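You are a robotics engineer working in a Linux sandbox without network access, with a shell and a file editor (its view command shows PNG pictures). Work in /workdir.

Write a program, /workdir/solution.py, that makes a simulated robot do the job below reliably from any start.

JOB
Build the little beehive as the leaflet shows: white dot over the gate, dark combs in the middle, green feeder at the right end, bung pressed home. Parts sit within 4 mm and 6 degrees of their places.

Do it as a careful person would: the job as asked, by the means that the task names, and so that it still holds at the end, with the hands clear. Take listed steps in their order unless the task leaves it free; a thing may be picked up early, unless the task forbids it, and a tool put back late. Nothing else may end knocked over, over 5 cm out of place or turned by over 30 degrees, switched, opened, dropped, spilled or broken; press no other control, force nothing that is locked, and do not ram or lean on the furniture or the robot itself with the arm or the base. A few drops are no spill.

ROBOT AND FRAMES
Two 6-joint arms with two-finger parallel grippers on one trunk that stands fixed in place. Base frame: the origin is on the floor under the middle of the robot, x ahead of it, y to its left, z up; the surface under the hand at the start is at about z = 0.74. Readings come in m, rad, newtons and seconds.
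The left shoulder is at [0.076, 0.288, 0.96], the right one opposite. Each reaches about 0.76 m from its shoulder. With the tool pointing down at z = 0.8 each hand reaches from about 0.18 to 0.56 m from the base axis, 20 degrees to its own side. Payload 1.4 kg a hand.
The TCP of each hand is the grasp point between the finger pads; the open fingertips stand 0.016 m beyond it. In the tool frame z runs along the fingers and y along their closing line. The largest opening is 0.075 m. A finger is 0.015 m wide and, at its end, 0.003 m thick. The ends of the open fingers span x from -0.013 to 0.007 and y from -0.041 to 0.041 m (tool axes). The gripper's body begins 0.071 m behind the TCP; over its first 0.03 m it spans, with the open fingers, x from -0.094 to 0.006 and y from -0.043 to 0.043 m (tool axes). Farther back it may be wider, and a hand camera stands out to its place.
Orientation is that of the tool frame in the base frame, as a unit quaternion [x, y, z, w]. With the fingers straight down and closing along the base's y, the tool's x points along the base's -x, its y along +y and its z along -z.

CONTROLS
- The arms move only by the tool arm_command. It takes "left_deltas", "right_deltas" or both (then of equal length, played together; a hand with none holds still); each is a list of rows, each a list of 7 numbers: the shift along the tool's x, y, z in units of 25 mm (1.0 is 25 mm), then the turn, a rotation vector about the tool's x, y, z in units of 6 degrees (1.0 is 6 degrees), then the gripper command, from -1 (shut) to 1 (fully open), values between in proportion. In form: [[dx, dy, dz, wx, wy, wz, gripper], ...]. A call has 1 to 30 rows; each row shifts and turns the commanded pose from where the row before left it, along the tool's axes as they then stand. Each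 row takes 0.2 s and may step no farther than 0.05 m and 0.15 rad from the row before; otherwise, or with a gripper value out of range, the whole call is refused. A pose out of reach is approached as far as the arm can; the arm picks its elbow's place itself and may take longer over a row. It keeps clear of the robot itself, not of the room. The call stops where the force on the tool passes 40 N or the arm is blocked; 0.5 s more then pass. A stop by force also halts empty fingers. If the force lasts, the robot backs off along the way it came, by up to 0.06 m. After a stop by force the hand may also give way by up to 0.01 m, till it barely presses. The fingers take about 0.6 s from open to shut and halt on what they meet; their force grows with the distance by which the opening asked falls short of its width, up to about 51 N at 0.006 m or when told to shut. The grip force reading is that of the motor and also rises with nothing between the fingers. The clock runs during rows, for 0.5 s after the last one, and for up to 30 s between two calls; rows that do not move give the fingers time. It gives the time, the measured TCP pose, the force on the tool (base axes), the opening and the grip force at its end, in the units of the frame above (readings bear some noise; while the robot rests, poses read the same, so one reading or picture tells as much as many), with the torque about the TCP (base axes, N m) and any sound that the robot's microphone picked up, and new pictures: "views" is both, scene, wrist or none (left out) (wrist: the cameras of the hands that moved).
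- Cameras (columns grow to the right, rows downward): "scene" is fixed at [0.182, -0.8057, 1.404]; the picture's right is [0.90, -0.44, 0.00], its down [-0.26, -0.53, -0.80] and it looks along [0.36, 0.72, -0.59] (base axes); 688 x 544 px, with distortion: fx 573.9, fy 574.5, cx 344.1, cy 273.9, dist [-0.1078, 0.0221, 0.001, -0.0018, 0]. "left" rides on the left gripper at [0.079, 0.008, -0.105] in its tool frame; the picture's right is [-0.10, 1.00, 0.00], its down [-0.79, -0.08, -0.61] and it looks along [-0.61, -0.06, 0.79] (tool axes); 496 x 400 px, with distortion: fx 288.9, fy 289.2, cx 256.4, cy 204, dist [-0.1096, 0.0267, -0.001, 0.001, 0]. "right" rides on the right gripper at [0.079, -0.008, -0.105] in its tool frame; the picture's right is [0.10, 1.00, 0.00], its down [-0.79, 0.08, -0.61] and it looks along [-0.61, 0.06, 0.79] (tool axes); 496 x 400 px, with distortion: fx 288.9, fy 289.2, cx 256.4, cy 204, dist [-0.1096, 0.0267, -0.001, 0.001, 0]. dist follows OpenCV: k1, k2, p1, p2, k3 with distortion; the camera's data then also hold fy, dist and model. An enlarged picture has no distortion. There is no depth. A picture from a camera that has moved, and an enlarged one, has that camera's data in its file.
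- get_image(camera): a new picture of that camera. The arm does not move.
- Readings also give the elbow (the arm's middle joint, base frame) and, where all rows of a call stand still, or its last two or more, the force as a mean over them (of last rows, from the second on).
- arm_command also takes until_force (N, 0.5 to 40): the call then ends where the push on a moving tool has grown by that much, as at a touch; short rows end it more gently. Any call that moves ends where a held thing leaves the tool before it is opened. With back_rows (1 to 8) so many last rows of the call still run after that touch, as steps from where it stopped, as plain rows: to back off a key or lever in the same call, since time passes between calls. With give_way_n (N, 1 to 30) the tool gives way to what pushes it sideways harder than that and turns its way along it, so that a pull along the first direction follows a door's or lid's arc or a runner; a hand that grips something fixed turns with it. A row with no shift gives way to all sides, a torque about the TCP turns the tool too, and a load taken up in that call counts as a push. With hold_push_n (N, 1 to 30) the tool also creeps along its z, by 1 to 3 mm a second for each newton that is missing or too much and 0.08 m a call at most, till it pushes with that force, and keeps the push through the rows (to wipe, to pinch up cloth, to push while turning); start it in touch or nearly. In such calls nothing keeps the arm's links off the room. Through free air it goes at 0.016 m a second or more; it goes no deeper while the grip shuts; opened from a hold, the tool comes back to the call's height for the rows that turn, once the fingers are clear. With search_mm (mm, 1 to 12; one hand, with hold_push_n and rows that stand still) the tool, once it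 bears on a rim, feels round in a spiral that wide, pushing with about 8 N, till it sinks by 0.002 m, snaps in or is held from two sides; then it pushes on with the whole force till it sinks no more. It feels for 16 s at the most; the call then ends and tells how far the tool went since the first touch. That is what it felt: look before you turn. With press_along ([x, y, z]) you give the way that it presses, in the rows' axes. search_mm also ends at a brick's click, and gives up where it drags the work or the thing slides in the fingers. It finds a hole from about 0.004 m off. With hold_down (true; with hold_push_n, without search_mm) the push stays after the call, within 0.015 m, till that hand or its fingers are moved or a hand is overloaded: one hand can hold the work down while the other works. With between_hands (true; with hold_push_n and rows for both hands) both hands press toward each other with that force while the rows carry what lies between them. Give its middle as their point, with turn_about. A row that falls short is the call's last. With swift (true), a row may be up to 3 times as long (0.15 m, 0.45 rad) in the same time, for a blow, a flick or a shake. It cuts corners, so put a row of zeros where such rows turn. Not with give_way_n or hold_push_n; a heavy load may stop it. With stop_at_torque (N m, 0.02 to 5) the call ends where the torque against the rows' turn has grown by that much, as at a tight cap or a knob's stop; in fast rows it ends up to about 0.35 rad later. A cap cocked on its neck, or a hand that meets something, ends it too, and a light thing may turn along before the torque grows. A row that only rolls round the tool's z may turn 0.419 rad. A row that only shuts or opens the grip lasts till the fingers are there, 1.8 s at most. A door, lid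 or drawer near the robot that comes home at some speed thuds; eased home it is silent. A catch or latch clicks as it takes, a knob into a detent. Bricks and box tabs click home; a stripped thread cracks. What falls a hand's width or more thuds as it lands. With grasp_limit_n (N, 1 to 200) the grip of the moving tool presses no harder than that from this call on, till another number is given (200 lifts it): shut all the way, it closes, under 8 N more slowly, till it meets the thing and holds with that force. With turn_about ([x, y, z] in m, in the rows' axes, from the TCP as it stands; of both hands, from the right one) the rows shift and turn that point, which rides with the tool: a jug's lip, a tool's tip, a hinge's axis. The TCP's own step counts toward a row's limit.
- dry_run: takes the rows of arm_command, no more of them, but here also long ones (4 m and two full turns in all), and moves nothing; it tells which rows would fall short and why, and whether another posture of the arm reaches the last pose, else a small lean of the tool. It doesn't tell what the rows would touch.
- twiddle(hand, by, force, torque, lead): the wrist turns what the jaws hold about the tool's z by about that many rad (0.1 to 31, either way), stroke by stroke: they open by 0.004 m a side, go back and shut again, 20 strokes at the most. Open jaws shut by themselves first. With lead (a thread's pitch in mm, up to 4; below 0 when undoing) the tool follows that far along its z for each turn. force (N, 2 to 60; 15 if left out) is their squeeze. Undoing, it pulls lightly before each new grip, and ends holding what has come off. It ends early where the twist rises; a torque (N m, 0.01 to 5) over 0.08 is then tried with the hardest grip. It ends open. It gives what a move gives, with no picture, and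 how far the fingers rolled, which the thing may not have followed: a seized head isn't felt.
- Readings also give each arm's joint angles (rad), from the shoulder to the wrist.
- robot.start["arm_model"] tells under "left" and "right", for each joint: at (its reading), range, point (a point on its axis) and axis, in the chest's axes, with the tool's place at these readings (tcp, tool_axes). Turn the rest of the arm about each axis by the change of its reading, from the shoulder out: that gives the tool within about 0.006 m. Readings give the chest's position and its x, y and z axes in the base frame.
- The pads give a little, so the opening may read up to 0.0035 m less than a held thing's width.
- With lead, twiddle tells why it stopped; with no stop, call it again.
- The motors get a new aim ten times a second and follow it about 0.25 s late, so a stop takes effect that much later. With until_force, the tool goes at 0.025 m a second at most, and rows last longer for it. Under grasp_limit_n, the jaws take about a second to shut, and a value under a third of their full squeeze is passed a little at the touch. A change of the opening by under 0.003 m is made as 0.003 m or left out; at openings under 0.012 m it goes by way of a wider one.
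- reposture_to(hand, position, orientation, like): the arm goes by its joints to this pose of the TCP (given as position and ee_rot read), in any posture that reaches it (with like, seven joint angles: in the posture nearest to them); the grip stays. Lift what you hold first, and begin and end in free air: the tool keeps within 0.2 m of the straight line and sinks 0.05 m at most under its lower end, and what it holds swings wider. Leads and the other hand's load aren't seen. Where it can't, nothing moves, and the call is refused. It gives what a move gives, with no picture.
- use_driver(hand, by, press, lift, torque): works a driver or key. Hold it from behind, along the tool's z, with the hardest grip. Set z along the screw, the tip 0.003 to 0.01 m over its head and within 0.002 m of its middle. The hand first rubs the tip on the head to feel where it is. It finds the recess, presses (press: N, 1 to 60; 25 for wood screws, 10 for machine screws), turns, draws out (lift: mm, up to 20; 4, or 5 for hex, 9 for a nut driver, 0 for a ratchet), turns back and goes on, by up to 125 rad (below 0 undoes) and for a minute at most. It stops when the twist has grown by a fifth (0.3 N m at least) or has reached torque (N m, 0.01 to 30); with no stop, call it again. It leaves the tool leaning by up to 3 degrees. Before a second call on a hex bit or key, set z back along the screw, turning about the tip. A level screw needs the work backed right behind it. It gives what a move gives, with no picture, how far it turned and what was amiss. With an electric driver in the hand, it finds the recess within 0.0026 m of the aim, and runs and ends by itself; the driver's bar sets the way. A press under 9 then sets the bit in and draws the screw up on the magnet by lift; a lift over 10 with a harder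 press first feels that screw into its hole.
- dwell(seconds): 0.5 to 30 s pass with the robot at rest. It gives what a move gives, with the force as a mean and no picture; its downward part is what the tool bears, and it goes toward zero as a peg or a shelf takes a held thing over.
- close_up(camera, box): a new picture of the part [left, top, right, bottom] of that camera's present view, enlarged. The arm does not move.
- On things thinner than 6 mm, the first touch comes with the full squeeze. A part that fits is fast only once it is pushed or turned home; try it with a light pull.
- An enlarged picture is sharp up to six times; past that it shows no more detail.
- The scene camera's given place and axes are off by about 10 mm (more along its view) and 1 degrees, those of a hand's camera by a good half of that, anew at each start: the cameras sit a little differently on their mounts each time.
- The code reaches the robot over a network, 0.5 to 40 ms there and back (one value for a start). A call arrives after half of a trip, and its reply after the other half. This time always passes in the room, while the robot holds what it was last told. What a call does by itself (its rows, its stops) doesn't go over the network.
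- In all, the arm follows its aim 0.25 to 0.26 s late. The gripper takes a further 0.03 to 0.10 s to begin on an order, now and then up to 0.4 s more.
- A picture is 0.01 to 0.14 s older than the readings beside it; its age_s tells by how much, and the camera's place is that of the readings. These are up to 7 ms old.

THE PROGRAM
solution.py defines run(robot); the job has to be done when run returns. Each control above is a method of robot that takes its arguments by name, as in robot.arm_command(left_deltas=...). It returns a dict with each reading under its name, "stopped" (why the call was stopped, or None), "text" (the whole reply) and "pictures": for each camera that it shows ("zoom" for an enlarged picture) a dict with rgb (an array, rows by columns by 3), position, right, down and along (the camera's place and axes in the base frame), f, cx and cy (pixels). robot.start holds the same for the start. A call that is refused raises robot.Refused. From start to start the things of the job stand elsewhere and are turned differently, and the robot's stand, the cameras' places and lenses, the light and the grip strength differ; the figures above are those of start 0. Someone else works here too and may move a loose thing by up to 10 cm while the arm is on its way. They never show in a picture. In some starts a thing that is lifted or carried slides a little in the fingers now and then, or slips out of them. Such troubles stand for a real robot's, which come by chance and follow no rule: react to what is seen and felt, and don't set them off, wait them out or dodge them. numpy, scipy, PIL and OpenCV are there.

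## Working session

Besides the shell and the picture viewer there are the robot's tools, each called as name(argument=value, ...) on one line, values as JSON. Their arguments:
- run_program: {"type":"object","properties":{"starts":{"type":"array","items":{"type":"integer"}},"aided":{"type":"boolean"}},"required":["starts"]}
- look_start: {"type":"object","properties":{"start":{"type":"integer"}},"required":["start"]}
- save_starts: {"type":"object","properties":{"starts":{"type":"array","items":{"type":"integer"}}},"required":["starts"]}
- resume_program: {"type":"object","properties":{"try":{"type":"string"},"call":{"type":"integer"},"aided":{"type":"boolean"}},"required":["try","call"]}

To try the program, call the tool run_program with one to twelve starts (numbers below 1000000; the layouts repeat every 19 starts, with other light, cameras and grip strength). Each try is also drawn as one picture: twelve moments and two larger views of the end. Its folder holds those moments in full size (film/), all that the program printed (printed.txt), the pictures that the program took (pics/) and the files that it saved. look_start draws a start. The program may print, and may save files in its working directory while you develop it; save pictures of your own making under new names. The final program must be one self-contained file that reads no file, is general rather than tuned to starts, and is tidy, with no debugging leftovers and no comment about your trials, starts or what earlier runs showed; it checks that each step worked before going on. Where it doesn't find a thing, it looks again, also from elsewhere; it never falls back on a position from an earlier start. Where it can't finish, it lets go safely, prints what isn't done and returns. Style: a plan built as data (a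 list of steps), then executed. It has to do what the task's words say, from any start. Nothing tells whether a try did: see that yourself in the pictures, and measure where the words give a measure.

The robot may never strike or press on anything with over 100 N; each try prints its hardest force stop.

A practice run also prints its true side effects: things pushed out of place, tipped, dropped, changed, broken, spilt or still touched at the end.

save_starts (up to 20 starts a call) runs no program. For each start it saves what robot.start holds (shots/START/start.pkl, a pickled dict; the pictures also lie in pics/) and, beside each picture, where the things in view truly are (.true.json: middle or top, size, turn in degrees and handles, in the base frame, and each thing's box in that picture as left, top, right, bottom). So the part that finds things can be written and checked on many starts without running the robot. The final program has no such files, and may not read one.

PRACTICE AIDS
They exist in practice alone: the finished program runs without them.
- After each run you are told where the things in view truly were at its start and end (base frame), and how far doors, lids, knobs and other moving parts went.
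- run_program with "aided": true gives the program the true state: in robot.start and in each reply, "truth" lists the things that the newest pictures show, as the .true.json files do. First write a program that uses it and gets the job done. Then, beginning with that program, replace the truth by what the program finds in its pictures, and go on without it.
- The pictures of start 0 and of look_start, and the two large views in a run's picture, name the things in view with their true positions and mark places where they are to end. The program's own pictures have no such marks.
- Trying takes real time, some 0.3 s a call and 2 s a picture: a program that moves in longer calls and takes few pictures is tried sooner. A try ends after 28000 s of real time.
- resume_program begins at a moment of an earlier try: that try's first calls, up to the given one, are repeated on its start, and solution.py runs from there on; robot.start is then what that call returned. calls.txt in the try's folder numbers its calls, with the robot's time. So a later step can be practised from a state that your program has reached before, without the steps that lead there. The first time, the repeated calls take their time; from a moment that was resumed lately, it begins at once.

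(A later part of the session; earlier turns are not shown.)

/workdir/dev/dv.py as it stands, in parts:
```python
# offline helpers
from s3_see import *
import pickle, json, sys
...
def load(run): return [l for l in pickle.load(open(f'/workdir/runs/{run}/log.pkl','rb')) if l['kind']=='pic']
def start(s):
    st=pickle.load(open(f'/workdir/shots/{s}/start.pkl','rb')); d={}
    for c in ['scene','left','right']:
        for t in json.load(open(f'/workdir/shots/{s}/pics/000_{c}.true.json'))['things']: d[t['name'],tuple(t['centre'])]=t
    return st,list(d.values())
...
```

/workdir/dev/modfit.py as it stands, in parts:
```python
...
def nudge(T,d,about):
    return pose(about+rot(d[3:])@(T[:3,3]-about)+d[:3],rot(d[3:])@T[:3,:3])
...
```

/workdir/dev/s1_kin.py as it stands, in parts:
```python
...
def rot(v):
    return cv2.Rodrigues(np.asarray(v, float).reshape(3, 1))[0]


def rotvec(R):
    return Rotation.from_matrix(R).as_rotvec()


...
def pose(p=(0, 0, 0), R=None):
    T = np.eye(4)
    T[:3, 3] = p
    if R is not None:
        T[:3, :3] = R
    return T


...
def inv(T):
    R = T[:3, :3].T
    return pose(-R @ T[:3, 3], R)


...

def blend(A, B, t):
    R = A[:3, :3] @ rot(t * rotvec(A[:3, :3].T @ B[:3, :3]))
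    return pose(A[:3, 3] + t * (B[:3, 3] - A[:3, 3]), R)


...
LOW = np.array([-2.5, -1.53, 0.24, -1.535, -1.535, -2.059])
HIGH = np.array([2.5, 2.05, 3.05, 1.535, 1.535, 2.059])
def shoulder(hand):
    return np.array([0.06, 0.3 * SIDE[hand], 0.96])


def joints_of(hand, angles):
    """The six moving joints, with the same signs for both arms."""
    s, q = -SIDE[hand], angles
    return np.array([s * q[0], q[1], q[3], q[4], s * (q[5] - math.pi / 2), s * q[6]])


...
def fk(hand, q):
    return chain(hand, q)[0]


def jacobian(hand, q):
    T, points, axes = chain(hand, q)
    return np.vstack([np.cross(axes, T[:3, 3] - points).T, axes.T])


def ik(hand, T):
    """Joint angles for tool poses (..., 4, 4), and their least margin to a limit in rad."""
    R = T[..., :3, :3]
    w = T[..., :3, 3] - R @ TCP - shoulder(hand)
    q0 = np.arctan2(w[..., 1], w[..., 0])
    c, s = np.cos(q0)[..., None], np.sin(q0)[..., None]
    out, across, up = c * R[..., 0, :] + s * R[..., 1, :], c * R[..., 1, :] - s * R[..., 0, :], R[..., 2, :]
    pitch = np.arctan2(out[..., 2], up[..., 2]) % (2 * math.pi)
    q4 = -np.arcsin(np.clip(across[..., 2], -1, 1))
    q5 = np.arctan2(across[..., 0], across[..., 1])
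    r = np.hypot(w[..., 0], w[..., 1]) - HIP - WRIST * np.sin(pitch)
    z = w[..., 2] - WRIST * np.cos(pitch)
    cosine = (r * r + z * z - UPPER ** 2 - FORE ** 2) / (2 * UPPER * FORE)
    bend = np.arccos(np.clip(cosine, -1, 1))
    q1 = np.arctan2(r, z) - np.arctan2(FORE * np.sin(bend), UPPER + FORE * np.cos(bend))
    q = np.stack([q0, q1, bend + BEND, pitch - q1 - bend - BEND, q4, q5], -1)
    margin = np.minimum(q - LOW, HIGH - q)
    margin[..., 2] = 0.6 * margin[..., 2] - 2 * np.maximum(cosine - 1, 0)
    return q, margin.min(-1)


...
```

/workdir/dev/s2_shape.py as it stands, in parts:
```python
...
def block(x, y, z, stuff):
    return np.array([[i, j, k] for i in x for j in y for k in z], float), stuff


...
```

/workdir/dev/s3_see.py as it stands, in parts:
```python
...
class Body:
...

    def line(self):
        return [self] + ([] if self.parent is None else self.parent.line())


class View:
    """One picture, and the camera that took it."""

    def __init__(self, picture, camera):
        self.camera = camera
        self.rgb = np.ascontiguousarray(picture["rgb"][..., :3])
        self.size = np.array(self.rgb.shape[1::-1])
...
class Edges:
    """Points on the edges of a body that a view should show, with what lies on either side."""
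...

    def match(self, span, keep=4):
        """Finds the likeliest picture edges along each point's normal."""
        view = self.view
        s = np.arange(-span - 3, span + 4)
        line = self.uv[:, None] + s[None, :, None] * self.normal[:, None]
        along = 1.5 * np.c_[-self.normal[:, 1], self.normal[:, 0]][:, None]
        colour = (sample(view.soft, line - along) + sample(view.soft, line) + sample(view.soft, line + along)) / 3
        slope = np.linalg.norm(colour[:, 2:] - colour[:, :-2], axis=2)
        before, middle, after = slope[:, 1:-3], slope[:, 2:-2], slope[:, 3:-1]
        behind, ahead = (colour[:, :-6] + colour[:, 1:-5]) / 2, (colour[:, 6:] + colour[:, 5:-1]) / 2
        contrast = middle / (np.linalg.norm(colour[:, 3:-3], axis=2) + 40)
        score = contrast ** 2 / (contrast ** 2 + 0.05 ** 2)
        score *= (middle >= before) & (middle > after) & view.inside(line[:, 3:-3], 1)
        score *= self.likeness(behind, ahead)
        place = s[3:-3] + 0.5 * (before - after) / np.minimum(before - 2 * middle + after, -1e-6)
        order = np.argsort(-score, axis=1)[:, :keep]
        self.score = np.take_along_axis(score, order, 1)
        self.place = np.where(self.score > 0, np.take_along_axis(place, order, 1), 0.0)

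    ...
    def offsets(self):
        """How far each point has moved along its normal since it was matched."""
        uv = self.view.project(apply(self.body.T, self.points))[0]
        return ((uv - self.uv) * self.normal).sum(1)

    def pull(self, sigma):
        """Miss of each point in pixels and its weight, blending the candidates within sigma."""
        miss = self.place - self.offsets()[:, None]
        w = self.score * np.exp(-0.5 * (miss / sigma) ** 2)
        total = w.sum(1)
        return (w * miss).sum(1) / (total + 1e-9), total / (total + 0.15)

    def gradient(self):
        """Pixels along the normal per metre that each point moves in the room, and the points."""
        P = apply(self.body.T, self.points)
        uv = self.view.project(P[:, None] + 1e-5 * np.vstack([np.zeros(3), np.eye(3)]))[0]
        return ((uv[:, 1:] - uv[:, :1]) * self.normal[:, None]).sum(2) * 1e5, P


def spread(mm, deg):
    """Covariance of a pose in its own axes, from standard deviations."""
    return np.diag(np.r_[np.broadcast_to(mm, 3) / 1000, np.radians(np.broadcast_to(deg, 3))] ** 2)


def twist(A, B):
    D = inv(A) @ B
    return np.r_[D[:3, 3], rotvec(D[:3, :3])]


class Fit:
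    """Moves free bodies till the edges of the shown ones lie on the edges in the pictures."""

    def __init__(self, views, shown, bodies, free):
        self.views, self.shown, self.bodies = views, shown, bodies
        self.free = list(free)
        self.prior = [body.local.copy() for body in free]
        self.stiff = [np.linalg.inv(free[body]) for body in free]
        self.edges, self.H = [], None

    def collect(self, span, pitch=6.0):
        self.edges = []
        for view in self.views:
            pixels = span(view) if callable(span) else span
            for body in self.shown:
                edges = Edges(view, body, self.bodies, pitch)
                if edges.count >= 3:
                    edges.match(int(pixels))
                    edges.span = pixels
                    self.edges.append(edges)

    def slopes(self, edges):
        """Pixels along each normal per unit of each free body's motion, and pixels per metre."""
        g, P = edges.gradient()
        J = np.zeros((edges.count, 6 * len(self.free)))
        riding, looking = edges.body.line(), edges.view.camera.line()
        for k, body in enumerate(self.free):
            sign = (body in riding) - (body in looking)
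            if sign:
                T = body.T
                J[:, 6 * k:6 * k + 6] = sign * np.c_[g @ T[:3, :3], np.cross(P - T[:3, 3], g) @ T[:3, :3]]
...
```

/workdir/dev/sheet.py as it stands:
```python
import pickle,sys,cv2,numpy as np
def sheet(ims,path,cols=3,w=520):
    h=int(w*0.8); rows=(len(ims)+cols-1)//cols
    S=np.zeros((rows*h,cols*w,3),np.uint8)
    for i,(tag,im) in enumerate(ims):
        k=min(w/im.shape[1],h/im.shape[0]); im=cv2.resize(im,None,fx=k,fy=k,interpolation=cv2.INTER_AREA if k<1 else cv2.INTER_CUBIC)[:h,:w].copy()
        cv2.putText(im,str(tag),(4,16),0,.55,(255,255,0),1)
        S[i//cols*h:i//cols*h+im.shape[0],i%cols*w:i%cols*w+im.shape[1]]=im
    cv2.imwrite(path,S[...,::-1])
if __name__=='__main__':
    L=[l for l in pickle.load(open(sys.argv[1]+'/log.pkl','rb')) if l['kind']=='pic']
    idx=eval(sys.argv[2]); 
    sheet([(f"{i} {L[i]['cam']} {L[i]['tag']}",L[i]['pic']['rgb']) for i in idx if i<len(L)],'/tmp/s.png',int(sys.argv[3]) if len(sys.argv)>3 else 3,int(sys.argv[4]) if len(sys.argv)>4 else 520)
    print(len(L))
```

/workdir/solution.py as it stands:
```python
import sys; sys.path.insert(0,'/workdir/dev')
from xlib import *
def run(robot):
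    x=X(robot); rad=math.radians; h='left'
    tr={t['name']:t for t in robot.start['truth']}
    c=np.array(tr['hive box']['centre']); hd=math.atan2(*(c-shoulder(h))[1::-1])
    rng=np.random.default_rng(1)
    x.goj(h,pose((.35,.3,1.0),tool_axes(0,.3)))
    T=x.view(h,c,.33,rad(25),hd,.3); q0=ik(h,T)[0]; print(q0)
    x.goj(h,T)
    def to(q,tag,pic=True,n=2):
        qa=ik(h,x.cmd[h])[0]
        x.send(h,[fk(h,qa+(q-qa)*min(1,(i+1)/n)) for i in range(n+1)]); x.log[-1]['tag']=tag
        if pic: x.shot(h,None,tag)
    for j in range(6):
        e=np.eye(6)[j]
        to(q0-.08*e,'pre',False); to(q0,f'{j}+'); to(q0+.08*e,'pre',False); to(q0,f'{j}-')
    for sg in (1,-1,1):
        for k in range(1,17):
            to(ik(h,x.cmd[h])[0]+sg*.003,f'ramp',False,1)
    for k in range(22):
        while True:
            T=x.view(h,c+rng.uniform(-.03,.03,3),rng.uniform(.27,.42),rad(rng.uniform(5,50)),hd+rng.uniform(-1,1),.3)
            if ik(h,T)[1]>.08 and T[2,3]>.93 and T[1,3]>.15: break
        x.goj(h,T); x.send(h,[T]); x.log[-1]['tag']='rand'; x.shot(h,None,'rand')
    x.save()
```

```bash
cd /workdir; cat runs/003_start0/solution.py | head -70; head -120 runs/003_start0/printed.txt | cut -c1-170
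```

```text
import numpy as np, pickle, os, sys, time
from scipy.spatial.transform import Rotation as Ro
def run(robot):
    print(os.getcwd(), os.cpu_count(), sys.version, os.path.exists('/workdir/lay.py'))
    s = robot.start
    p0=np.array(s['left_position']); R0=Ro.from_quat(s['left_ee_rot'])
    def show(tag,r):
        p=np.array(r['left_position']); R=Ro.from_quat(r['left_ee_rot'])
        print(tag, 't',r['time_s'], 'd',np.round(R0.inv().apply(p-p0)*1000,1), 'rot',np.round(np.degrees((R0.inv()*R).as_rotvec()),2), 'F',r['left_wrist_force'], r['left_torque'], r['left_joint angles'], r['stopped'])
    def cmd(tag,rows,**k):
        t=time.time()
        r=robot.arm_command(left_deltas=rows, **k); show(tag,r); return r
    z=[0,0,0,0,0,0,1]
    r=cmd('zero',[z]); print(r.keys()); print(r['text'])
    cmd('zero',[z])
    cmd('x-100',[[-1,0,0,0,0,0,1]]*4)
    cmd('zero',[z]); cmd('zero',[z]*5)
    for i in range(8): cmd('x-1',[[-.04,0,0,0,0,0,1]])
    for i in range(12): cmd('x+1',[[.04,0,0,0,0,0,1]])
    cmd('y+100',[[0,1,0,0,0,0,1]]*4)
    for i in range(6): cmd('y+1',[[0,.04,0,0,0,0,1]])
    for i in range(12): cmd('y-1',[[0,-.04,0,0,0,0,1]])
    cmd('z+50',[[0,0,1,0,0,0,1]]*2)
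    for i in range(6): cmd('z+1',[[0,0,.04,0,0,0,1]])
    for i in range(12): cmd('z-1',[[0,0,-.04,0,0,0,1]])
    cmd('z-50',[[0,0,-1,0,0,0,1]]*2)
    cmd('ry',[[0,0,0,0,-1,0,1]]*6)
    cmd('x',[[-1,0,0,0,0,0,1]]*4)
    r=cmd('zero',[z],views='wrist'); print(r['text']); print({k:v for k,v in r['pictures']['left'].items() if k!='rgb'})
    r=robot.dry_run(left_deltas=[[-8,0,8,0,0,0,1]]); print(r)
    r=robot.get_image(camera='left'); print(r.keys(), r['text'])
    r=robot.dwell(seconds=1); print(r['text'])
/workdir/runs/003_start0 2 3.13.15 (main, Aug  5 2026, 12:25:43) [GCC 15.3.0] True
zero t 0.8 d [0. 0. 0.] rot [0. 0. 0.] F [-0.3, -0.3, 0.1] [-0.02, 0.02, 0.0] [0.625, 0.414, 0.0, 1.408, 1.319, 1.578, 0.613] None
dict_keys(['stopped', 'text', 'time_s', 'left_position', 'left_ee_rot', 'left_wrist_force', 'left_mean force', 'left_torque', 'left_finger_gap', 'left_gripper_force', 'le
time_s: 0.8
left_position: [0.3235, 0.0801, 0.9585]
left_ee_rot: [0.006, 1.0, 0.003, 0.002]
left_wrist_force: [-0.3, -0.3, 0.1]
left_mean force: [-0.08, -0.25, -0.07]
left_torque: [-0.02, 0.02, 0.0]
left_finger_gap: 0.075
left_gripper_force: 0.1
left_joint angles: [0.625, 0.414, 0.0, 1.408, 1.319, 1.578, 0.613]
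left_elbow: [0.1619, 0.226, 1.2018]
right_position: [0.3339, -0.2092, 0.9793]
right_ee_rot: [-0.003, 1.0, 0.005, -0.003]
right_wrist_force: [1.0, -0.3, 0.8]
right_mean force: [-0.06, -0.19, 0.16]
right_torque: [0.04, 0.02, 0.01]
right_finger_gap: 0.075
right_gripper_force: 0.1
right_joint angles: [0.274, 0.225, 0.0, 1.578, 1.34, 1.56, 0.269]
right_elbow: [0.1359, -0.2792, 1.217]
left joints allow a turn about the tool's z of: [2.793, -1.396]
chest position: [0.0, 0.0001, 0.9603]
chest axes: [[1.0, 0.0, 0.0], [0.0, 1.0, 0.0], [0.0, 0.0, 1.0]]
zero t 1.5 d [0. 0. 0.] rot [0. 0. 0.] F [-0.1, -0.3, 0.2] [-0.01, 0.05, 0.0] [0.625, 0.414, 0.0, 1.408, 1.319, 1.578, 0.613] None
x-100 t 2.9 d [-90.1   0.   -2.9] rot [ 0.57 -1.03 -0.58] F [-6.3, 3.8, -3.5] [-0.02, -0.04, 0.09] [0.51, 0.768, 0.0, 0.833, 1.522, 1.578, 0.508] None
zero t 3.7 d [-89.6   0.5  -3. ] rot [ 0.45 -0.8  -0.46] F [-5.9, 3.0, -2.1] [0.0, -0.02, 0.03] [0.51, 0.768, 0.0, 0.833, 1.524, 1.578, 0.506] None
zero t 5.2 d [-89.6   0.4  -3. ] rot [ 0.45 -0.8  -0.46] F [-5.8, 3.6, -2.6] [0.03, -0.06, 0.07] [0.51, 0.768, 0.0, 0.831, 1.524, 1.578, 0.506] None
x-1 t 6.0 d [-90.    0.8  -3.9] rot [ 0.45 -0.92 -0.35] F [-6.7, 3.9, -2.0] [-0.01, -0.02, 0.07] [0.51, 0.768, 0.0, 0.826, 1.527, 1.578, 0.504] None
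x-1 t 6.7 d [-91.1   0.   -3.6] rot [ 0.57 -0.92 -0.35] F [-6.6, 3.5, -2.2] [0.02, -0.06, 0.05] [0.51, 0.777, 0.0, 0.815, 1.532, 1.578, 0.504] None
x-1 t 7.5 d [-91.    0.1  -3.5] rot [ 0.45 -0.8  -0.35] F [-7.0, 3.3, -2.2] [0.0, 0.01, 0.05] [0.51, 0.777, 0.0, 0.813, 1.532, 1.578, 0.504] None
x-1 t 8.2 d [-91.1   0.4  -3.4] rot [ 0.45 -1.03 -0.12] F [-4.9, 3.0, -2.3] [0.01, 0.02, 0.06] [0.51, 0.777, 0.0, 0.815, 1.532, 1.58, 0.499] None
x-1 t 9.1 d [-91.6   0.3  -2.3] rot [ 0.45 -0.92 -0.12] F [-6.9, 3.9, -2.3] [0.0, 0.0, 0.06] [0.51, 0.782, 0.0, 0.81, 1.532, 1.58, 0.499] None
x-1 t 9.8 d [-92.9   0.7  -2.7] rot [ 0.45 -1.03 -0.12] F [-6.9, 3.6, -2.6] [-0.02, -0.02, 0.05] [0.506, 0.784, 0.0, 0.805, 1.534, 1.58, 0.497] None
x-1 t 10.6 d [-92.9   0.7  -2.8] rot [ 0.45 -1.03 -0.12] F [-7.2, 2.7, -2.1] [-0.02, -0.02, 0.07] [0.506, 0.784, 0.0, 0.805, 1.534, 1.58, 0.497] None
x-1 t 11.3 d [-93.    0.7  -2.8] rot [ 0.45 -1.03 -0.12] F [-7.0, 4.0, -1.7] [0.0, 0.01, 0.05] [0.506, 0.784, 0.0, 0.805, 1.534, 1.58, 0.497] None
x+1 t 12.0 d [-93.1   0.7  -2.8] rot [ 0.45 -1.03 -0.12] F [-6.4, 3.0, -2.3] [-0.01, -0.01, 0.04] [0.506, 0.784, 0.0, 0.803, 1.534, 1.58, 0.497] None
x+1 t 12.8 d [-92.9   0.7  -2.7] rot [ 0.45 -1.03 -0.12] F [-4.7, 3.1, -2.4] [-0.02, -0.03, -0.01] [0.506, 0.784, 0.0, 0.805, 1.532, 1.58, 0.497] None
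x+1 t 13.6 d [-92.8   0.8  -2.6] rot [ 0.57 -1.03 -0.12] F [-1.0, 0.3, 0.9] [0.02, -0.01, -0.01] [0.506, 0.78, 0.0, 0.81, 1.531, 1.58, 0.497] None
x+1 t 14.4 d [-92.1   1.2  -1.6] rot [ 0.45 -0.92 -0.23] F [2.1, -1.1, 1.7] [0.05, 0.0, 0.01] [0.506, 0.778, 0.0, 0.819, 1.527, 1.58, 0.497] None
x+1 t 15.1 d [-91.6   1.   -0.4] rot [ 0.34 -0.8  -0.12] F [2.1, -1.0, 1.5] [0.01, 0.04, -0.01] [0.508, 0.778, 0.0, 0.826, 1.524, 1.58, 0.497] None
x+1 t 15.9 d [-89.6   2.1   3.7] rot [-0.   -0.23 -0.12] F [3.5, -1.8, 1.6] [0.02, 0.02, 0.01] [0.508, 0.777, 0.0, 0.845, 1.515, 1.58, 0.497] None
x+1 t 16.6 d [-89.7   2.    3.8] rot [-0.   -0.34 -0.12] F [4.0, -1.8, 1.3] [0.01, 0.02, -0.01] [0.508, 0.777, 0.0, 0.846, 1.515, 1.58, 0.497] None
x+1 t 17.4 d [-88.6   1.7   5.6] rot [-0.11  0.    0.  ] F [3.7, -2.4, 1.5] [0.01, 0.06, -0.02] [0.51, 0.775, 0.0, 0.857, 1.51, 1.58, 0.497] None
x+1 t 18.1 d [-87.6   2.1   7.2] rot [-0.11  0.23  0.  ] F [5.2, -2.5, 2.8] [0.05, 0.01, -0.03] [0.51, 0.773, 0.0, 0.866, 1.506, 1.58, 0.497] None
x+1 t 18.8 d [-86.3   2.6  10.2] rot [-0.34  0.46  0.  ] F [5.2, -3.0, 2.0] [-0.03, 0.02, -0.04] [0.51, 0.771, 0.0, 0.881, 1.499, 1.58, 0.497] None
x+1 t 19.6 d [-85.3   3.1  12.4] rot [-0.45  0.8   0.  ] F [6.7, -3.3, 1.4] [0.02, 0.03, 0.02] [0.51, 0.77, 0.0, 0.894, 1.494, 1.58, 0.497] None
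x+1 t 20.3 d [-84.4   3.1  12.1] rot [-0.45  0.69  0.12] F [7.3, -3.1, 1.8] [0.01, 0.05, -0.06] [0.511, 0.763, 0.0, 0.904, 1.489, 1.58, 0.497] None
y+100 t 21.7 d [-83.2 101.6  10.2] rot [-0.46  0.81 -1.26] F [5.2, -1.2, 1.7] [-0.02, 0.05, 0.03] [0.298, 0.564, 0.0, 1.225, 1.368, 1.581, 0.309] None
y+1 t 22.4 d [-84.7 102.6  10.6] rot [-0.34  0.58 -0.57] F [5.4, -1.3, 1.4] [0.03, 0.02, 0.03] [0.297, 0.564, 0.0, 1.225, 1.361, 1.581, 0.295] None
y+1 t 23.2 d [-84.9 103.3  10.4] rot [-0.34  0.58 -0.57] F [6.1, -1.3, 1.6] [0.04, -0.01, 0.02] [0.295, 0.562, 0.0, 1.225, 1.361, 1.581, 0.293] None
y+1 t 23.9 d [-84.4 103.9  10.5] rot [-0.34  0.58 -0.34] F [5.3, -2.4, 1.0] [0.04, -0.04, 0.05] [0.293, 0.56, 0.0, 1.23, 1.361, 1.581, 0.29] None
y+1 t 24.7 d [-83.9 104.2  10.9] rot [-0.34  0.69 -0.34] F [5.5, -2.0, 1.6] [0.04, 0.04, 0.04] [0.293, 0.559, 0.0, 1.234, 1.36, 1.581, 0.288] None
y+1 t 25.4 d [-84.1 104.9  10.7] rot [-0.34  0.58 -0.34] F [4.5, -1.9, 0.1] [0.04, -0.02, 0.03] [0.291, 0.559, 0.0, 1.232, 1.36, 1.581, 0.286] None
y+1 t 26.1 d [-84.3 105.9  10.6] rot [-0.34  0.58 -0.34] F [6.2, -1.3, 1.2] [0.02, 0.03, 0.0] [0.29, 0.557, 0.0, 1.234, 1.36, 1.581, 0.284] None
y-1 t 26.9 d [-84.2 105.9  10.5] rot [-0.34  0.58 -0.34] F [5.7, -1.9, 0.4] [0.03, -0.02, 0.06] [0.29, 0.557, 0.0, 1.234, 1.36, 1.581, 0.283] None
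y-1 t 27.6 d [-84.2 105.8  10.5] rot [-0.34  0.58 -0.34] F [4.5, -1.0, 0.4] [0.05, 0.01, 0.01] [0.29, 0.557, 0.0, 1.234, 1.36, 1.581, 0.284] None
y-1 t 28.4 d [-84.  105.4  10.5] rot [-0.34  0.58 -0.23] F [5.7, -2.2, 1.4] [0.07, 0.05, -0.02] [0.291, 0.557, 0.0, 1.234, 1.36, 1.581, 0.284] None
y-1 t 29.1 d [-84.  105.   10.6] rot [-0.34  0.58 -0.23] F [4.0, -0.8, 0.3] [0.04, 0.03, 0.02] [0.291, 0.557, 0.0, 1.234, 1.36, 1.581, 0.284] None
y-1 t 29.9 d [-84.  104.5  10.4] rot [-0.34  0.58 -0.23] F [2.5, -0.7, 0.6] [0.01, 0.01, 0.0] [0.293, 0.557, 0.0, 1.234, 1.36, 1.581, 0.284] None
y-1 t 30.6 d [-83.9 104.2  10.3] rot [-0.34  0.58 -0.11] F [2.0, -0.9, -0.4] [0.06, 0.02, -0.01] [0.295, 0.557, 0.0, 1.234, 1.36, 1.581, 0.284] None
y-1 t 31.4 d [-83.8 104.   10.3] rot [-0.34  0.58 -0.11] F [3.1, -0.7, 0.6] [0.01, 0.0, -0.01] [0.295, 0.557, 0.0, 1.234, 1.36, 1.581, 0.284] None
y-1 t 32.1 d [-83.2 103.   10.4] rot [-0.34  0.57  0.  ] F [2.6, -0.8, 0.3] [0.04, 0.01, -0.02] [0.298, 0.557, 0.0, 1.234, 1.36, 1.581, 0.284] None
y-1 t 32.9 d [-83.2 101.7  10. ] rot [-0.34  0.57  0.12] F [1.6, 0.4, -0.7] [0.01, 0.01, -0.08] [0.3, 0.557, 0.0, 1.234, 1.36, 1.581, 0.286] None
y-1 t 33.6 d [-83.2 101.6   9.9] rot [-0.34  0.57  0.12] F [0.9, 0.9, -0.3] [0.02, 0.02, -0.05] [0.3, 0.557, 0.0, 1.232, 1.36, 1.581, 0.288] None
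y-1 t 34.3 d [-82.7 100.   10.1] rot [-0.34  0.57  0.12] F [1.6, 0.0, -1.5] [-0.03, -0.01, -0.09] [0.305, 0.557, 0.0, 1.232, 1.36, 1.581, 0.29] None
y-1 t 35.1 d [-82.1  98.5  10. ] rot [-0.34  0.57  0.23] F [-1.7, 0.8, -1.8] [0.03, -0.03, 0.0] [0.309, 0.557, 0.0, 1.232, 1.361, 1.581, 0.293] None
z+50 t 36.0 d [-80.9  98.2  48.9] rot [-0.11  0.    0.11] F [1.0, -0.8, 1.7] [0.02, 0.04, -0.03] [0.309, 0.553, 0.0, 1.391, 1.197, 1.581, 0.295] None
z+1 t 36.8 d [-85.7  96.9  49.8] rot [ 0.11 -1.03  0.11] F [1.2, -0.2, 0.9] [0.03, 0.05, -0.05] [0.309, 0.553, 0.0, 1.391, 1.176, 1.581, 0.295] None
z+1 t 37.5 d [-86.1  96.5  50.4] rot [ 0.11 -1.15  0.11] F [1.3, 0.2, 1.5] [0.05, 0.05, 0.02] [0.309, 0.553, 0.0, 1.393, 1.171, 1.581, 0.295] None
z+1 t 38.3 d [-86.1  96.6  51.2] rot [ 0.11 -1.15  0.11] F [1.1, -0.8, 0.8] [0.07, 0.02, -0.01] [0.309, 0.553, 0.0, 1.396, 1.169, 1.581, 0.295] None
z+1 t 39.0 d [-86.6  96.5  51.4] rot [ 0.22 -1.26  0.11] F [1.6, -0.4, 1.8] [0.01, 0.05, -0.01] [0.309, 0.553, 0.0, 1.396, 1.166, 1.581, 0.295] None
z+1 t 39.8 d [-86.4  96.5  52.7] rot [ 0.22 -1.26  0.11] F [1.3, -0.7, 1.7] [0.04, 0.02, -0.05] [0.309, 0.553, 0.0, 1.401, 1.161, 1.581, 0.295] None
z+1 t 40.5 d [-87.1  96.2  52.7] rot [ 0.22 -1.49  0.11] F [1.1, 0.2, 1.1] [0.04, -0.01, -0.04] [0.311, 0.555, 0.0, 1.401, 1.159, 1.581, 0.295] None
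z-1 t 41.2 d [-87.3  96.1  52.9] rot [ 0.22 -1.49  0.11] F [1.2, 0.6, 1.1] [0.02, 0.01, -0.01] [0.311, 0.555, 0.0, 1.401, 1.157, 1.581, 0.295] None
z-1 t 42.0 d [-87.3  96.1  52.9] rot [ 0.22 -1.49  0.11] F [-1.1, 0.4, 0.9] [0.02, 0.0, -0.01] [0.311, 0.555, 0.0, 1.401, 1.157, 1.581, 0.295] None
z-1 t 42.7 d [-87.2  96.2  52.9] rot [ 0.22 -1.49  0.11] F [-0.6, 0.7, 0.9] [-0.01, -0.01, -0.01] [0.311, 0.555, 0.0, 1.401, 1.157, 1.581, 0.295] None
z-1 t 43.5 d [-87.2  96.2  52.9] rot [ 0.22 -1.49  0.11] F [-0.7, 0.5, 0.6] [0.02, -0.01, -0.02] [0.311, 0.555, 0.0, 1.401, 1.157, 1.581, 0.295] None
z-1 t 44.2 d [-87.2  96.2  52.9] rot [ 0.22 -1.49  0.11] F [-0.5, 0.8, -0.8] [-0.01, -0.03, -0.01] [0.311, 0.555, 0.0, 1.401, 1.157, 1.581, 0.295] None
z-1 t 45.0 d [-86.6  96.3  52.8] rot [ 0.22 -1.26  0.11] F [-2.4, 0.2, 0.7] [0.03, -0.03, -0.06] [0.311, 0.555, 0.0, 1.401, 1.161, 1.581, 0.295] None
z-1 t 45.7 d [-85.6  96.6  52.6] rot [ 0.11 -1.03  0.11] F [-2.4, 1.1, -1.5] [0.03, -0.05, -0.04] [0.311, 0.555, 0.0, 1.401, 1.164, 1.581, 0.295] None
z-1 t 46.5 d [-84.6  96.7  52.5] rot [-0.   -0.8   0.23] F [-2.5, 1.0, 0.2] [0.02, -0.05, -0.05] [0.311, 0.555, 0.0, 1.401, 1.169, 1.581, 0.295] None
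z-1 t 47.2 d [-83.7  97.5  52.1] rot [-0.   -0.57  0.11] F [-3.3, 1.1, -1.7] [0.0, -0.05, -0.02] [0.309, 0.555, 0.0, 1.4, 1.175, 1.581, 0.295] None
z-1 t 48.0 d [-83.4  97.6  52. ] rot [-0.   -0.57  0.11] F [-2.8, 1.5, -1.5] [0.01, -0.05, -0.05] [0.309, 0.555, 0.0, 1.4, 1.176, 1.581, 0.295] None
z-1 t 48.7 d [-82.5  97.7  51.8] rot [-0.   -0.23  0.11] F [-3.0, 1.2, -1.8] [0.04, -0.05, -0.01] [0.309, 0.555, 0.0, 1.4, 1.18, 1.581, 0.295] None
z-1 t 49.4 d [-82.6  97.8  51. ] rot [-0.   -0.23  0.11] F [-3.5, 1.5, -1.5] [-0.04, 0.0, -0.06] [0.309, 0.555, 0.0, 1.396, 1.183, 1.581, 0.295] None
z-50 t 50.4 d [-88.7  96.4   5.7] rot [ 0.11 -1.03  0.11] F [-1.4, 0.3, -1.6] [0.0, -0.01, -0.01] [0.309, 0.559, 0.0, 1.208, 1.356, 1.581, 0.295] None
ry t 52.1 d [-78.1  97.    3.5] rot [  0.25 -33.74   0.63] F [2.9, -1.1, 0.8] [0.02, 0.1, -0.04] [0.408, 0.017, 0.0, 1.963, 0.606, 1.787, 0.323] None
x t 53.5 d [-166.6   94.4  -68.6] rot [  0.8  -38.78  -1.13] F [-3.7, 1.1, -1.3] [-0.01, -0.03, 0.04] [0.337, 0.253, 0.0, 1.445, 0.787, 1.772, 0.274] None
zero t 54.2 d [-161.8   95.5  -65. ] rot [  0.34 -37.33  -0.66] F [-5.0, 2.0, -1.9] [0.04, -0.05, 0.06] [0.337, 0.255, 0.0, 1.445, 0.812, 1.768, 0.271] None
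time_s: 54.2
left_position: [0.4862, 0.1733, 1.0247]
left_ee_rot: [0.001, 0.947, -0.002, 0.322]
left_wrist_force: [-5.0, 2.0, -1.9]
left_mean force: [-4.56, 1.23, -2.54]
left_torque: [0.04, -0.05, 0.06]
left_finger_gap: 0.075
left_gripper_force: 0.0
left_joint angles: [0.337, 0.255, 0.0, 1.445, 0.812, 1.768, 0.271]
left_elbow: [0.1421, 0.2711, 1.2149]
right_position: [0.334, -0.2091, 0.9793]
right_ee_rot: [-0.003, 1.0, 0.005, -0.003]
right_wrist_force: [-0.4, 0.5, 0.7]
right_mean force: [-0.04, -0.17, 0.04]
right_torque: [-0.01, 0.01, -0.01]
right_finger_gap: 0.075
right_gripper_force: 0.1
right_joint angles: [0.274, 0.225, 0.0, 1.578, 1.34, 1.56, 0.269]
right_elbow: [0.1359, -0.2792, 1.217]
left joints allow a turn about the tool's z of: [2.269, -1.745]
chest position: [0.0, 0.0001, 0.9603]
chest axes: [[1.0, 0.0, 0.0], [0.0, 1.0, 0.0], [0.0, 0.0, 1.0]]
{'position': array([0.3585, 0.1809, 1.0592]), 'right': array([0.0812, 0.9952, 0.0553]), 'down': array([ 0.2505, -0.0741,  0.9653]), 'along': array([ 0.9647, -0.0645, -0.2
{'stopped': None, 'text': "left hand would fall short: row 1 (row 1: the arm can't take that pose from this posture; short by 0.152 m and 0.0 rad; no clear posture reache
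dict_keys(['stopped', 'text', 'taken', 'pictures']) taken
time_s: 55.9
left_position: [0.4863, 0.1733, 1.0248]
left_ee_rot: [0.001, 0.947, -0.002, 0.322]
left_wrist_force: [-4.6, 0.7, -3.7]
```

```bash
cd /workdir; python3 - <<'E'
import sys; sys.path.insert(0,'dev')
from dv import *
ims=[]
for s in (0,16):
    st,tr=start(s)
    for c in ('left','right'): ims.append((f'{s} {c}',st['pictures'][c]['rgb']))
L=load('004_start10')
ims+= [(i,L[i]['pic']['rgb']) for i in (11,31)]
sheet(ims,'/tmp/s.png',3,560)
E
```

```text
(no output)
```

View /tmp/s.png

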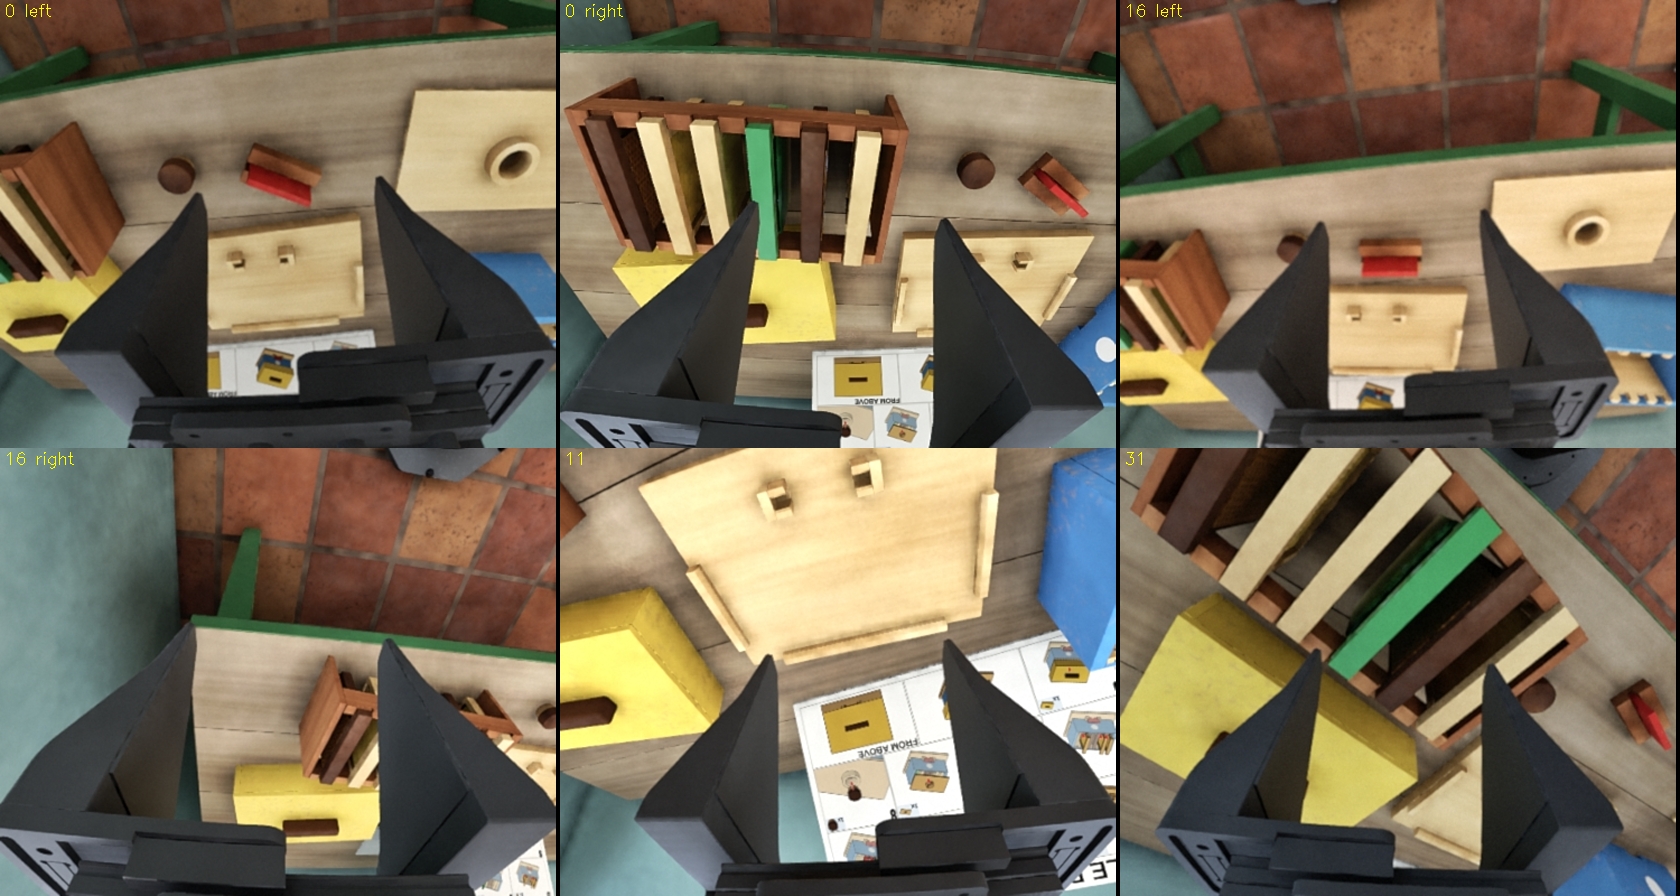

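```bash
cd /workdir/dev; cp s3_see.py old_see.py; sed -i 's/from s3_see import/from old_see import/' dv.py
python3 - <<'E'
s=open('s3_see.py').read()
head=s.split('def spread(mm, deg):')[0]
tail='''def spread(mm, deg):
    """Covariance of a pose in its own axes, from standard deviations."""
    return np.diag(np.r_[np.broadcast_to(mm, 3) / 1000, np.radians(np.broadcast_to(deg, 3))] ** 2)


class Fit:
    """Moves free bodies till the edges of the shown ones lie on the edges in the pictures."""

    def __init__(self, views, shown, bodies, free, cov):
        self.views, self.shown, self.bodies, self.free = views, shown, bodies, free
        self.start = [body.local.copy() for body in free]
        self.root = np.linalg.cholesky(cov + 1e-12 * np.eye(len(cov)))
        self.u, self.H, self.edges = np.zeros(len(cov)), np.eye(len(cov)), []

    def place(self, u):
        """Sets the free bodies to a deviation from their start, counted in standard deviations."""
        self.u = u
        for body, start, d in zip(self.free, self.start, (self.root @ u).reshape(-1, 6)):
            body.local = start @ nudge(d)

    def collect(self, share, least):
        """Matches edges anew, searching that share of the doubt about each body's place in each picture."""
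        self.edges = []
        for view in self.views:
            for body in self.shown:
                edges = Edges(view, body, self.bodies)
                if edges.count >= 3:
                    edges.A, edges.scale = self.slopes(edges)
                    doubt = np.percentile(np.linalg.norm(edges.A, axis=1), 75)
                    edges.span = int(max(least, share * min(2.6 * doubt, 56)))
                    edges.match(edges.span)
                    self.edges.append(edges)

    def slopes(self, edges):
        """Pixels along each normal per standard deviation of the free bodies, and per metre."""
        g, P = edges.gradient()
        J = np.zeros((edges.count, 6 * len(self.free)))
        riding, looking = edges.body.line(), edges.view.camera.line()
        for k, body in enumerate(self.free):
            sign = (body in riding) - (body in looking)
            if sign:
                T = body.T
                J[:, 6 * k:6 * k + 6] = sign * np.c_[g @ T[:3, :3], np.cross(P - T[:3, 3], g) @ T[:3, :3]]
        return J @ self.root, np.linalg.norm(g, axis=1)

    def vote(self, rng):
        """Tries many places within the doubt and goes to the one that explains the most edges."""
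        A, place, score = (np.vstack([getattr(e, name) for e in self.edges]) for name in ("A", "place", "score"))
        span = np.concatenate([np.full(e.count, e.span) for e in self.edges])
        weight = np.concatenate([np.where(e.stuff[0] != e.stuff[1], 1.0, 0.5) for e in self.edges])
        pick = rng.permutation(len(A))[:500]
        A, place, score, span, weight = A[pick], place[pick], score[pick], span[pick], weight[pick]
        _, size, ways = np.linalg.svd(A, full_matrices=False)
        ways = ways[size > 8][:14]
        if not len(ways):
            return
        A = A @ ways.T

        def rate(U, sigma):
            miss = (place - (U @ A.T)[..., None]).astype(np.float32)
            w = score * np.exp(-0.5 * (miss / sigma[:, None]) ** 2)
            return w.max(2) @ weight - 0.7 * (U * U).sum(1), miss, w

        U = rng.normal(size=(900, len(ways))) * np.linspace(0, 1.4, 900)[:, None]
        U = U[np.argsort(-rate(U, np.maximum(2.0, 0.15 * span))[0])[:30]]
        for share in (0.25, 0.2, 0.15, 0.12, 0.09, 0.07, 0.05, 0.03):
            sigma = np.maximum(1.5, share * span)
            _, miss, w = rate(U, sigma)
            total = w.sum(2)
            miss, w = (w * miss).sum(2) / (total + 1e-9), total / (total + 0.15) * weight / sigma ** 2
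            H = (A.T * w[:, None]) @ A + np.eye(len(ways))
            U = U + np.linalg.solve(H, ((w * miss) @ A - U)[..., None])[..., 0]
        self.place(U[rate(U, np.full(len(A), 1.5))[0].argmax()] @ ways)

    def step(self, share):
        """One Gauss-Newton step; candidates count within that share of the searched span."""
        H, b = np.eye(len(self.u)), -self.u
        for edges in self.edges:
            sigma = max(1.0, share * edges.span)
            miss, w = edges.pull(sigma)
            w = w * np.minimum(1.0, edges.length / 0.012) / (0.7 * sigma ** 2 + (0.0004 * edges.scale) ** 2)
            H = H + edges.A.T @ (edges.A * w[:, None])
            b = b + edges.A.T @ (w * miss)
        self.H = H
        self.place(self.u + np.linalg.solve(H, b))

    def run(self):
        self.collect(1.0, 5)
        if self.edges:
            self.vote(np.random.default_rng(0))
            for share, least, shares in ((0.25, 5, (0.4, 0.3, 0.2, 0.15)), (0.0, 4, (0.3, 0.2, 0.2, 0.2))):
                self.collect(share, least)
                for each in shares:
                    self.step(each)
        return self

    def undo(self):
        self.place(0 * self.u)

    def quality(self, body=None, view=None):
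        """The share of the expected outline that was found, and how many points were expected."""
        found = total = 0.0
        for edges in self.edges:
            if body in (None, edges.body) and view in (None, edges.view):
                near = np.abs(edges.place - edges.offsets()[:, None]) < 1.2 + 0.0005 * edges.scale[:, None]
                clear = edges.stuff[0] != edges.stuff[1]
                found += np.minimum(1.0, 2 * (edges.score * near).max(1))[clear].sum()
                total += clear.sum()
        return found / max(total, 1.0), int(total)


class Belief:
    """A Kalman filter over all that is only roughly known: parts, cameras and the errors of the arms."""

    def __init__(self):
        self.P, self.slots = np.zeros((0, 0)), {}

    def reset(self, body, cov):
        if body not in self.slots:
            self.slots[body] = slice(len(self.P), len(self.P) + len(cov))
            self.P = np.pad(self.P, (0, len(cov)))
        self.fade(body, np.zeros(len(cov)), cov)

    def fade(self, body, keep, cov):
        """Keeps a share of each of a body's errors and adds new doubt."""
        s = self.slots[body]
        self.P[s] *= np.reshape(keep, (-1, 1))
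        self.P[:, s] *= keep
        self.P[s, s] += cov

    def links(self, bodies):
        """How the poses of these bodies follow from the filter's state."""
        G = np.zeros((6 * len(bodies), len(self.P)))
        for k, body in enumerate(bodies):
            G[6 * k:6 * k + 6, self.slots[body]] = body.link()
        return G

    def fit(self, views, shown, bodies):
        involved = [b for body in shown + [view.camera for view in views] for b in body.line()]
        free = [body for body in self.slots if body in involved]
        G = self.links(free)
        return Fit(views, shown, bodies, free, G @ self.P @ G.T).run()

    def absorb(self, fit):
        found = [body.local for body in fit.free]
        fit_u = fit.u
        fit.undo()
        K = np.linalg.solve(fit.root, self.links(fit.free) @ self.P).T
        change = K @ fit_u
        self.P = self.P - K @ (np.eye(len(fit_u)) - np.linalg.inv(fit.H)) @ K.T
        self.P = (self.P + self.P.T) / 2
        for body, s in self.slots.items():
            body.correct(change[s], found[fit.free.index(body)] if body in fit.free else None)
        fit.u = fit_u

    def doubt(self, body, other):
        """Standard deviations of a body's pose as seen from another, in its own axes."""
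        free = [b for b in self.slots if (b in body.line()) != (b in other.line())]
        J = np.hstack([(1 if b in body.line() else -1) * adjoint(inv(body.T) @ b.T) for b in free]) @ self.links(free)
        return np.sqrt(np.diag(J @ self.P @ J.T))
'''
head=head.replace('''    def line(self):
        return [self] + ([] if self.parent is None else self.parent.line())
''','''    def line(self):
        return [self] + ([] if self.parent is None else self.parent.line())

    def link(self):
        """How the pose follows from the body's share of the filter's state."""
        return np.eye(6)

    def correct(self, change, found):
        self.local = self.local @ nudge(change) if found is None else found
''').replace("def match(self, span, keep=4):","def match(self, span, keep=5):")
open('s3_see.py','w').write(head+tail)
k=open('s1_kin.py').read()
k=k.replace('''def blend(A, B, t):''','''def nudge(d):
    return pose(d[:3], rot(d[3:]))


def twist(A, B):
    """The shift and turn, in the axes of one pose, that lead to another."""
    D = inv(A) @ B
    return np.r_[D[:3, 3], rotvec(D[:3, :3])]


def adjoint(T):
    R = T[:3, :3]
    return np.block([[R, np.cross(T[:3, 3], R.T).T], [0 * R, R]])


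def blend(A, B, t):''')
k=k.replace('''def ik(hand, T):
    """Joint angles for tool poses (..., 4, 4), and their least margin to a limit in rad."""''','''def ik(hand, T, offset=0.0):
    """Joint readings for tool poses (..., 4, 4), and their least margin to a limit in rad."""''')
k=k.replace('''q4, q5], -1)
    margin = np.minimum(q - LOW, HIGH - q)
    margin[..., 2] = 0.6''','''q4, q5], -1) - offset
    margin = np.minimum(q - LOW, HIGH - q)
    margin[..., 2] = 0.6''')
open('s1_kin.py','w').write(k)
E
python3 - <<'E'
import sys; sys.path.insert(0,'/workdir/dev')
from dv import *
for s in (11,1):
    D=pickle.load(open(f'/tmp/arm{s}.pkl','rb')); h='left'; st,_=start(s)
    Y=[];M=[]
    def rows(q):
        T0=fk(h,q); J=jacobian(h,q); K=np.cross(np.eye(3),T0[:3,3]-shoulder(h)).T
        return np.c_[J,np.block([[np.eye(3),K],[np.zeros((3,3)),np.eye(3)]])]
    for q,T,tag,dq in D:
        T0=fk(h,q); Y.append(np.r_[T[:3,3]-T0[:3,3],rotvec(T[:3,:3]@T0[:3,:3].T)]); M.append(rows(q))
    W=np.r_[1e3,1e3,1e3,400,400,400]; Y=np.array(Y); M=np.array(M)
    for n in (9,12):
        Mw=(M[:,:,:n]*W[None,:,None]).reshape(-1,n); x=np.linalg.solve(Mw.T@Mw+np.eye(n)/.05**2,Mw.T@(Y*W).ravel())
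        print(s,np.round(x*1e3,1),np.sqrt(((Y-M[:,:,:n]@x)**2).mean(0))*[1e3,1e3,1e3,57,57,57],'at start',rows(joints_of(h,st[h+'_joint angles']))[:,:n]@x*[1e3,1e3,1e3,57,57,57])
E
```

```text
11 [-4.7 -3.2  7.9 54.4  3.2 15.4 12.6  3.2  0.3] [0.47 0.89 0.67 0.11 0.09 0.14] at start [ 0.28 12.88  1.2   2.2   2.55 -1.15]
11 [-1.8 -0.3  6.6 54.9  0.7 17.7 12.5  2.2  0.2 -3.1 -2.5 -1.8] [0.52 0.9  0.6  0.11 0.09 0.14] at start [ 0.88 12.43  1.71  2.22  2.38 -1.22]
1 [ -3.8   2.8  -3.5 -59.2 -18.1  51.5 -16.3  -3.4   4.6] [0.38 0.7  0.31 0.22 0.09 0.1 ] at start [ -4.27 -10.41   2.22  -1.64  -3.15  -3.15]
1 [ -2.2 -12.5  -4.3 -59.5 -20.6  52.  -16.5  -3.7   5.2  -3.7  16.5  -2.2] [0.39 0.71 0.29 0.11 0.09 0.09] at start [ -4.17 -10.66   4.92  -2.4   -2.98  -3.2 ]
```

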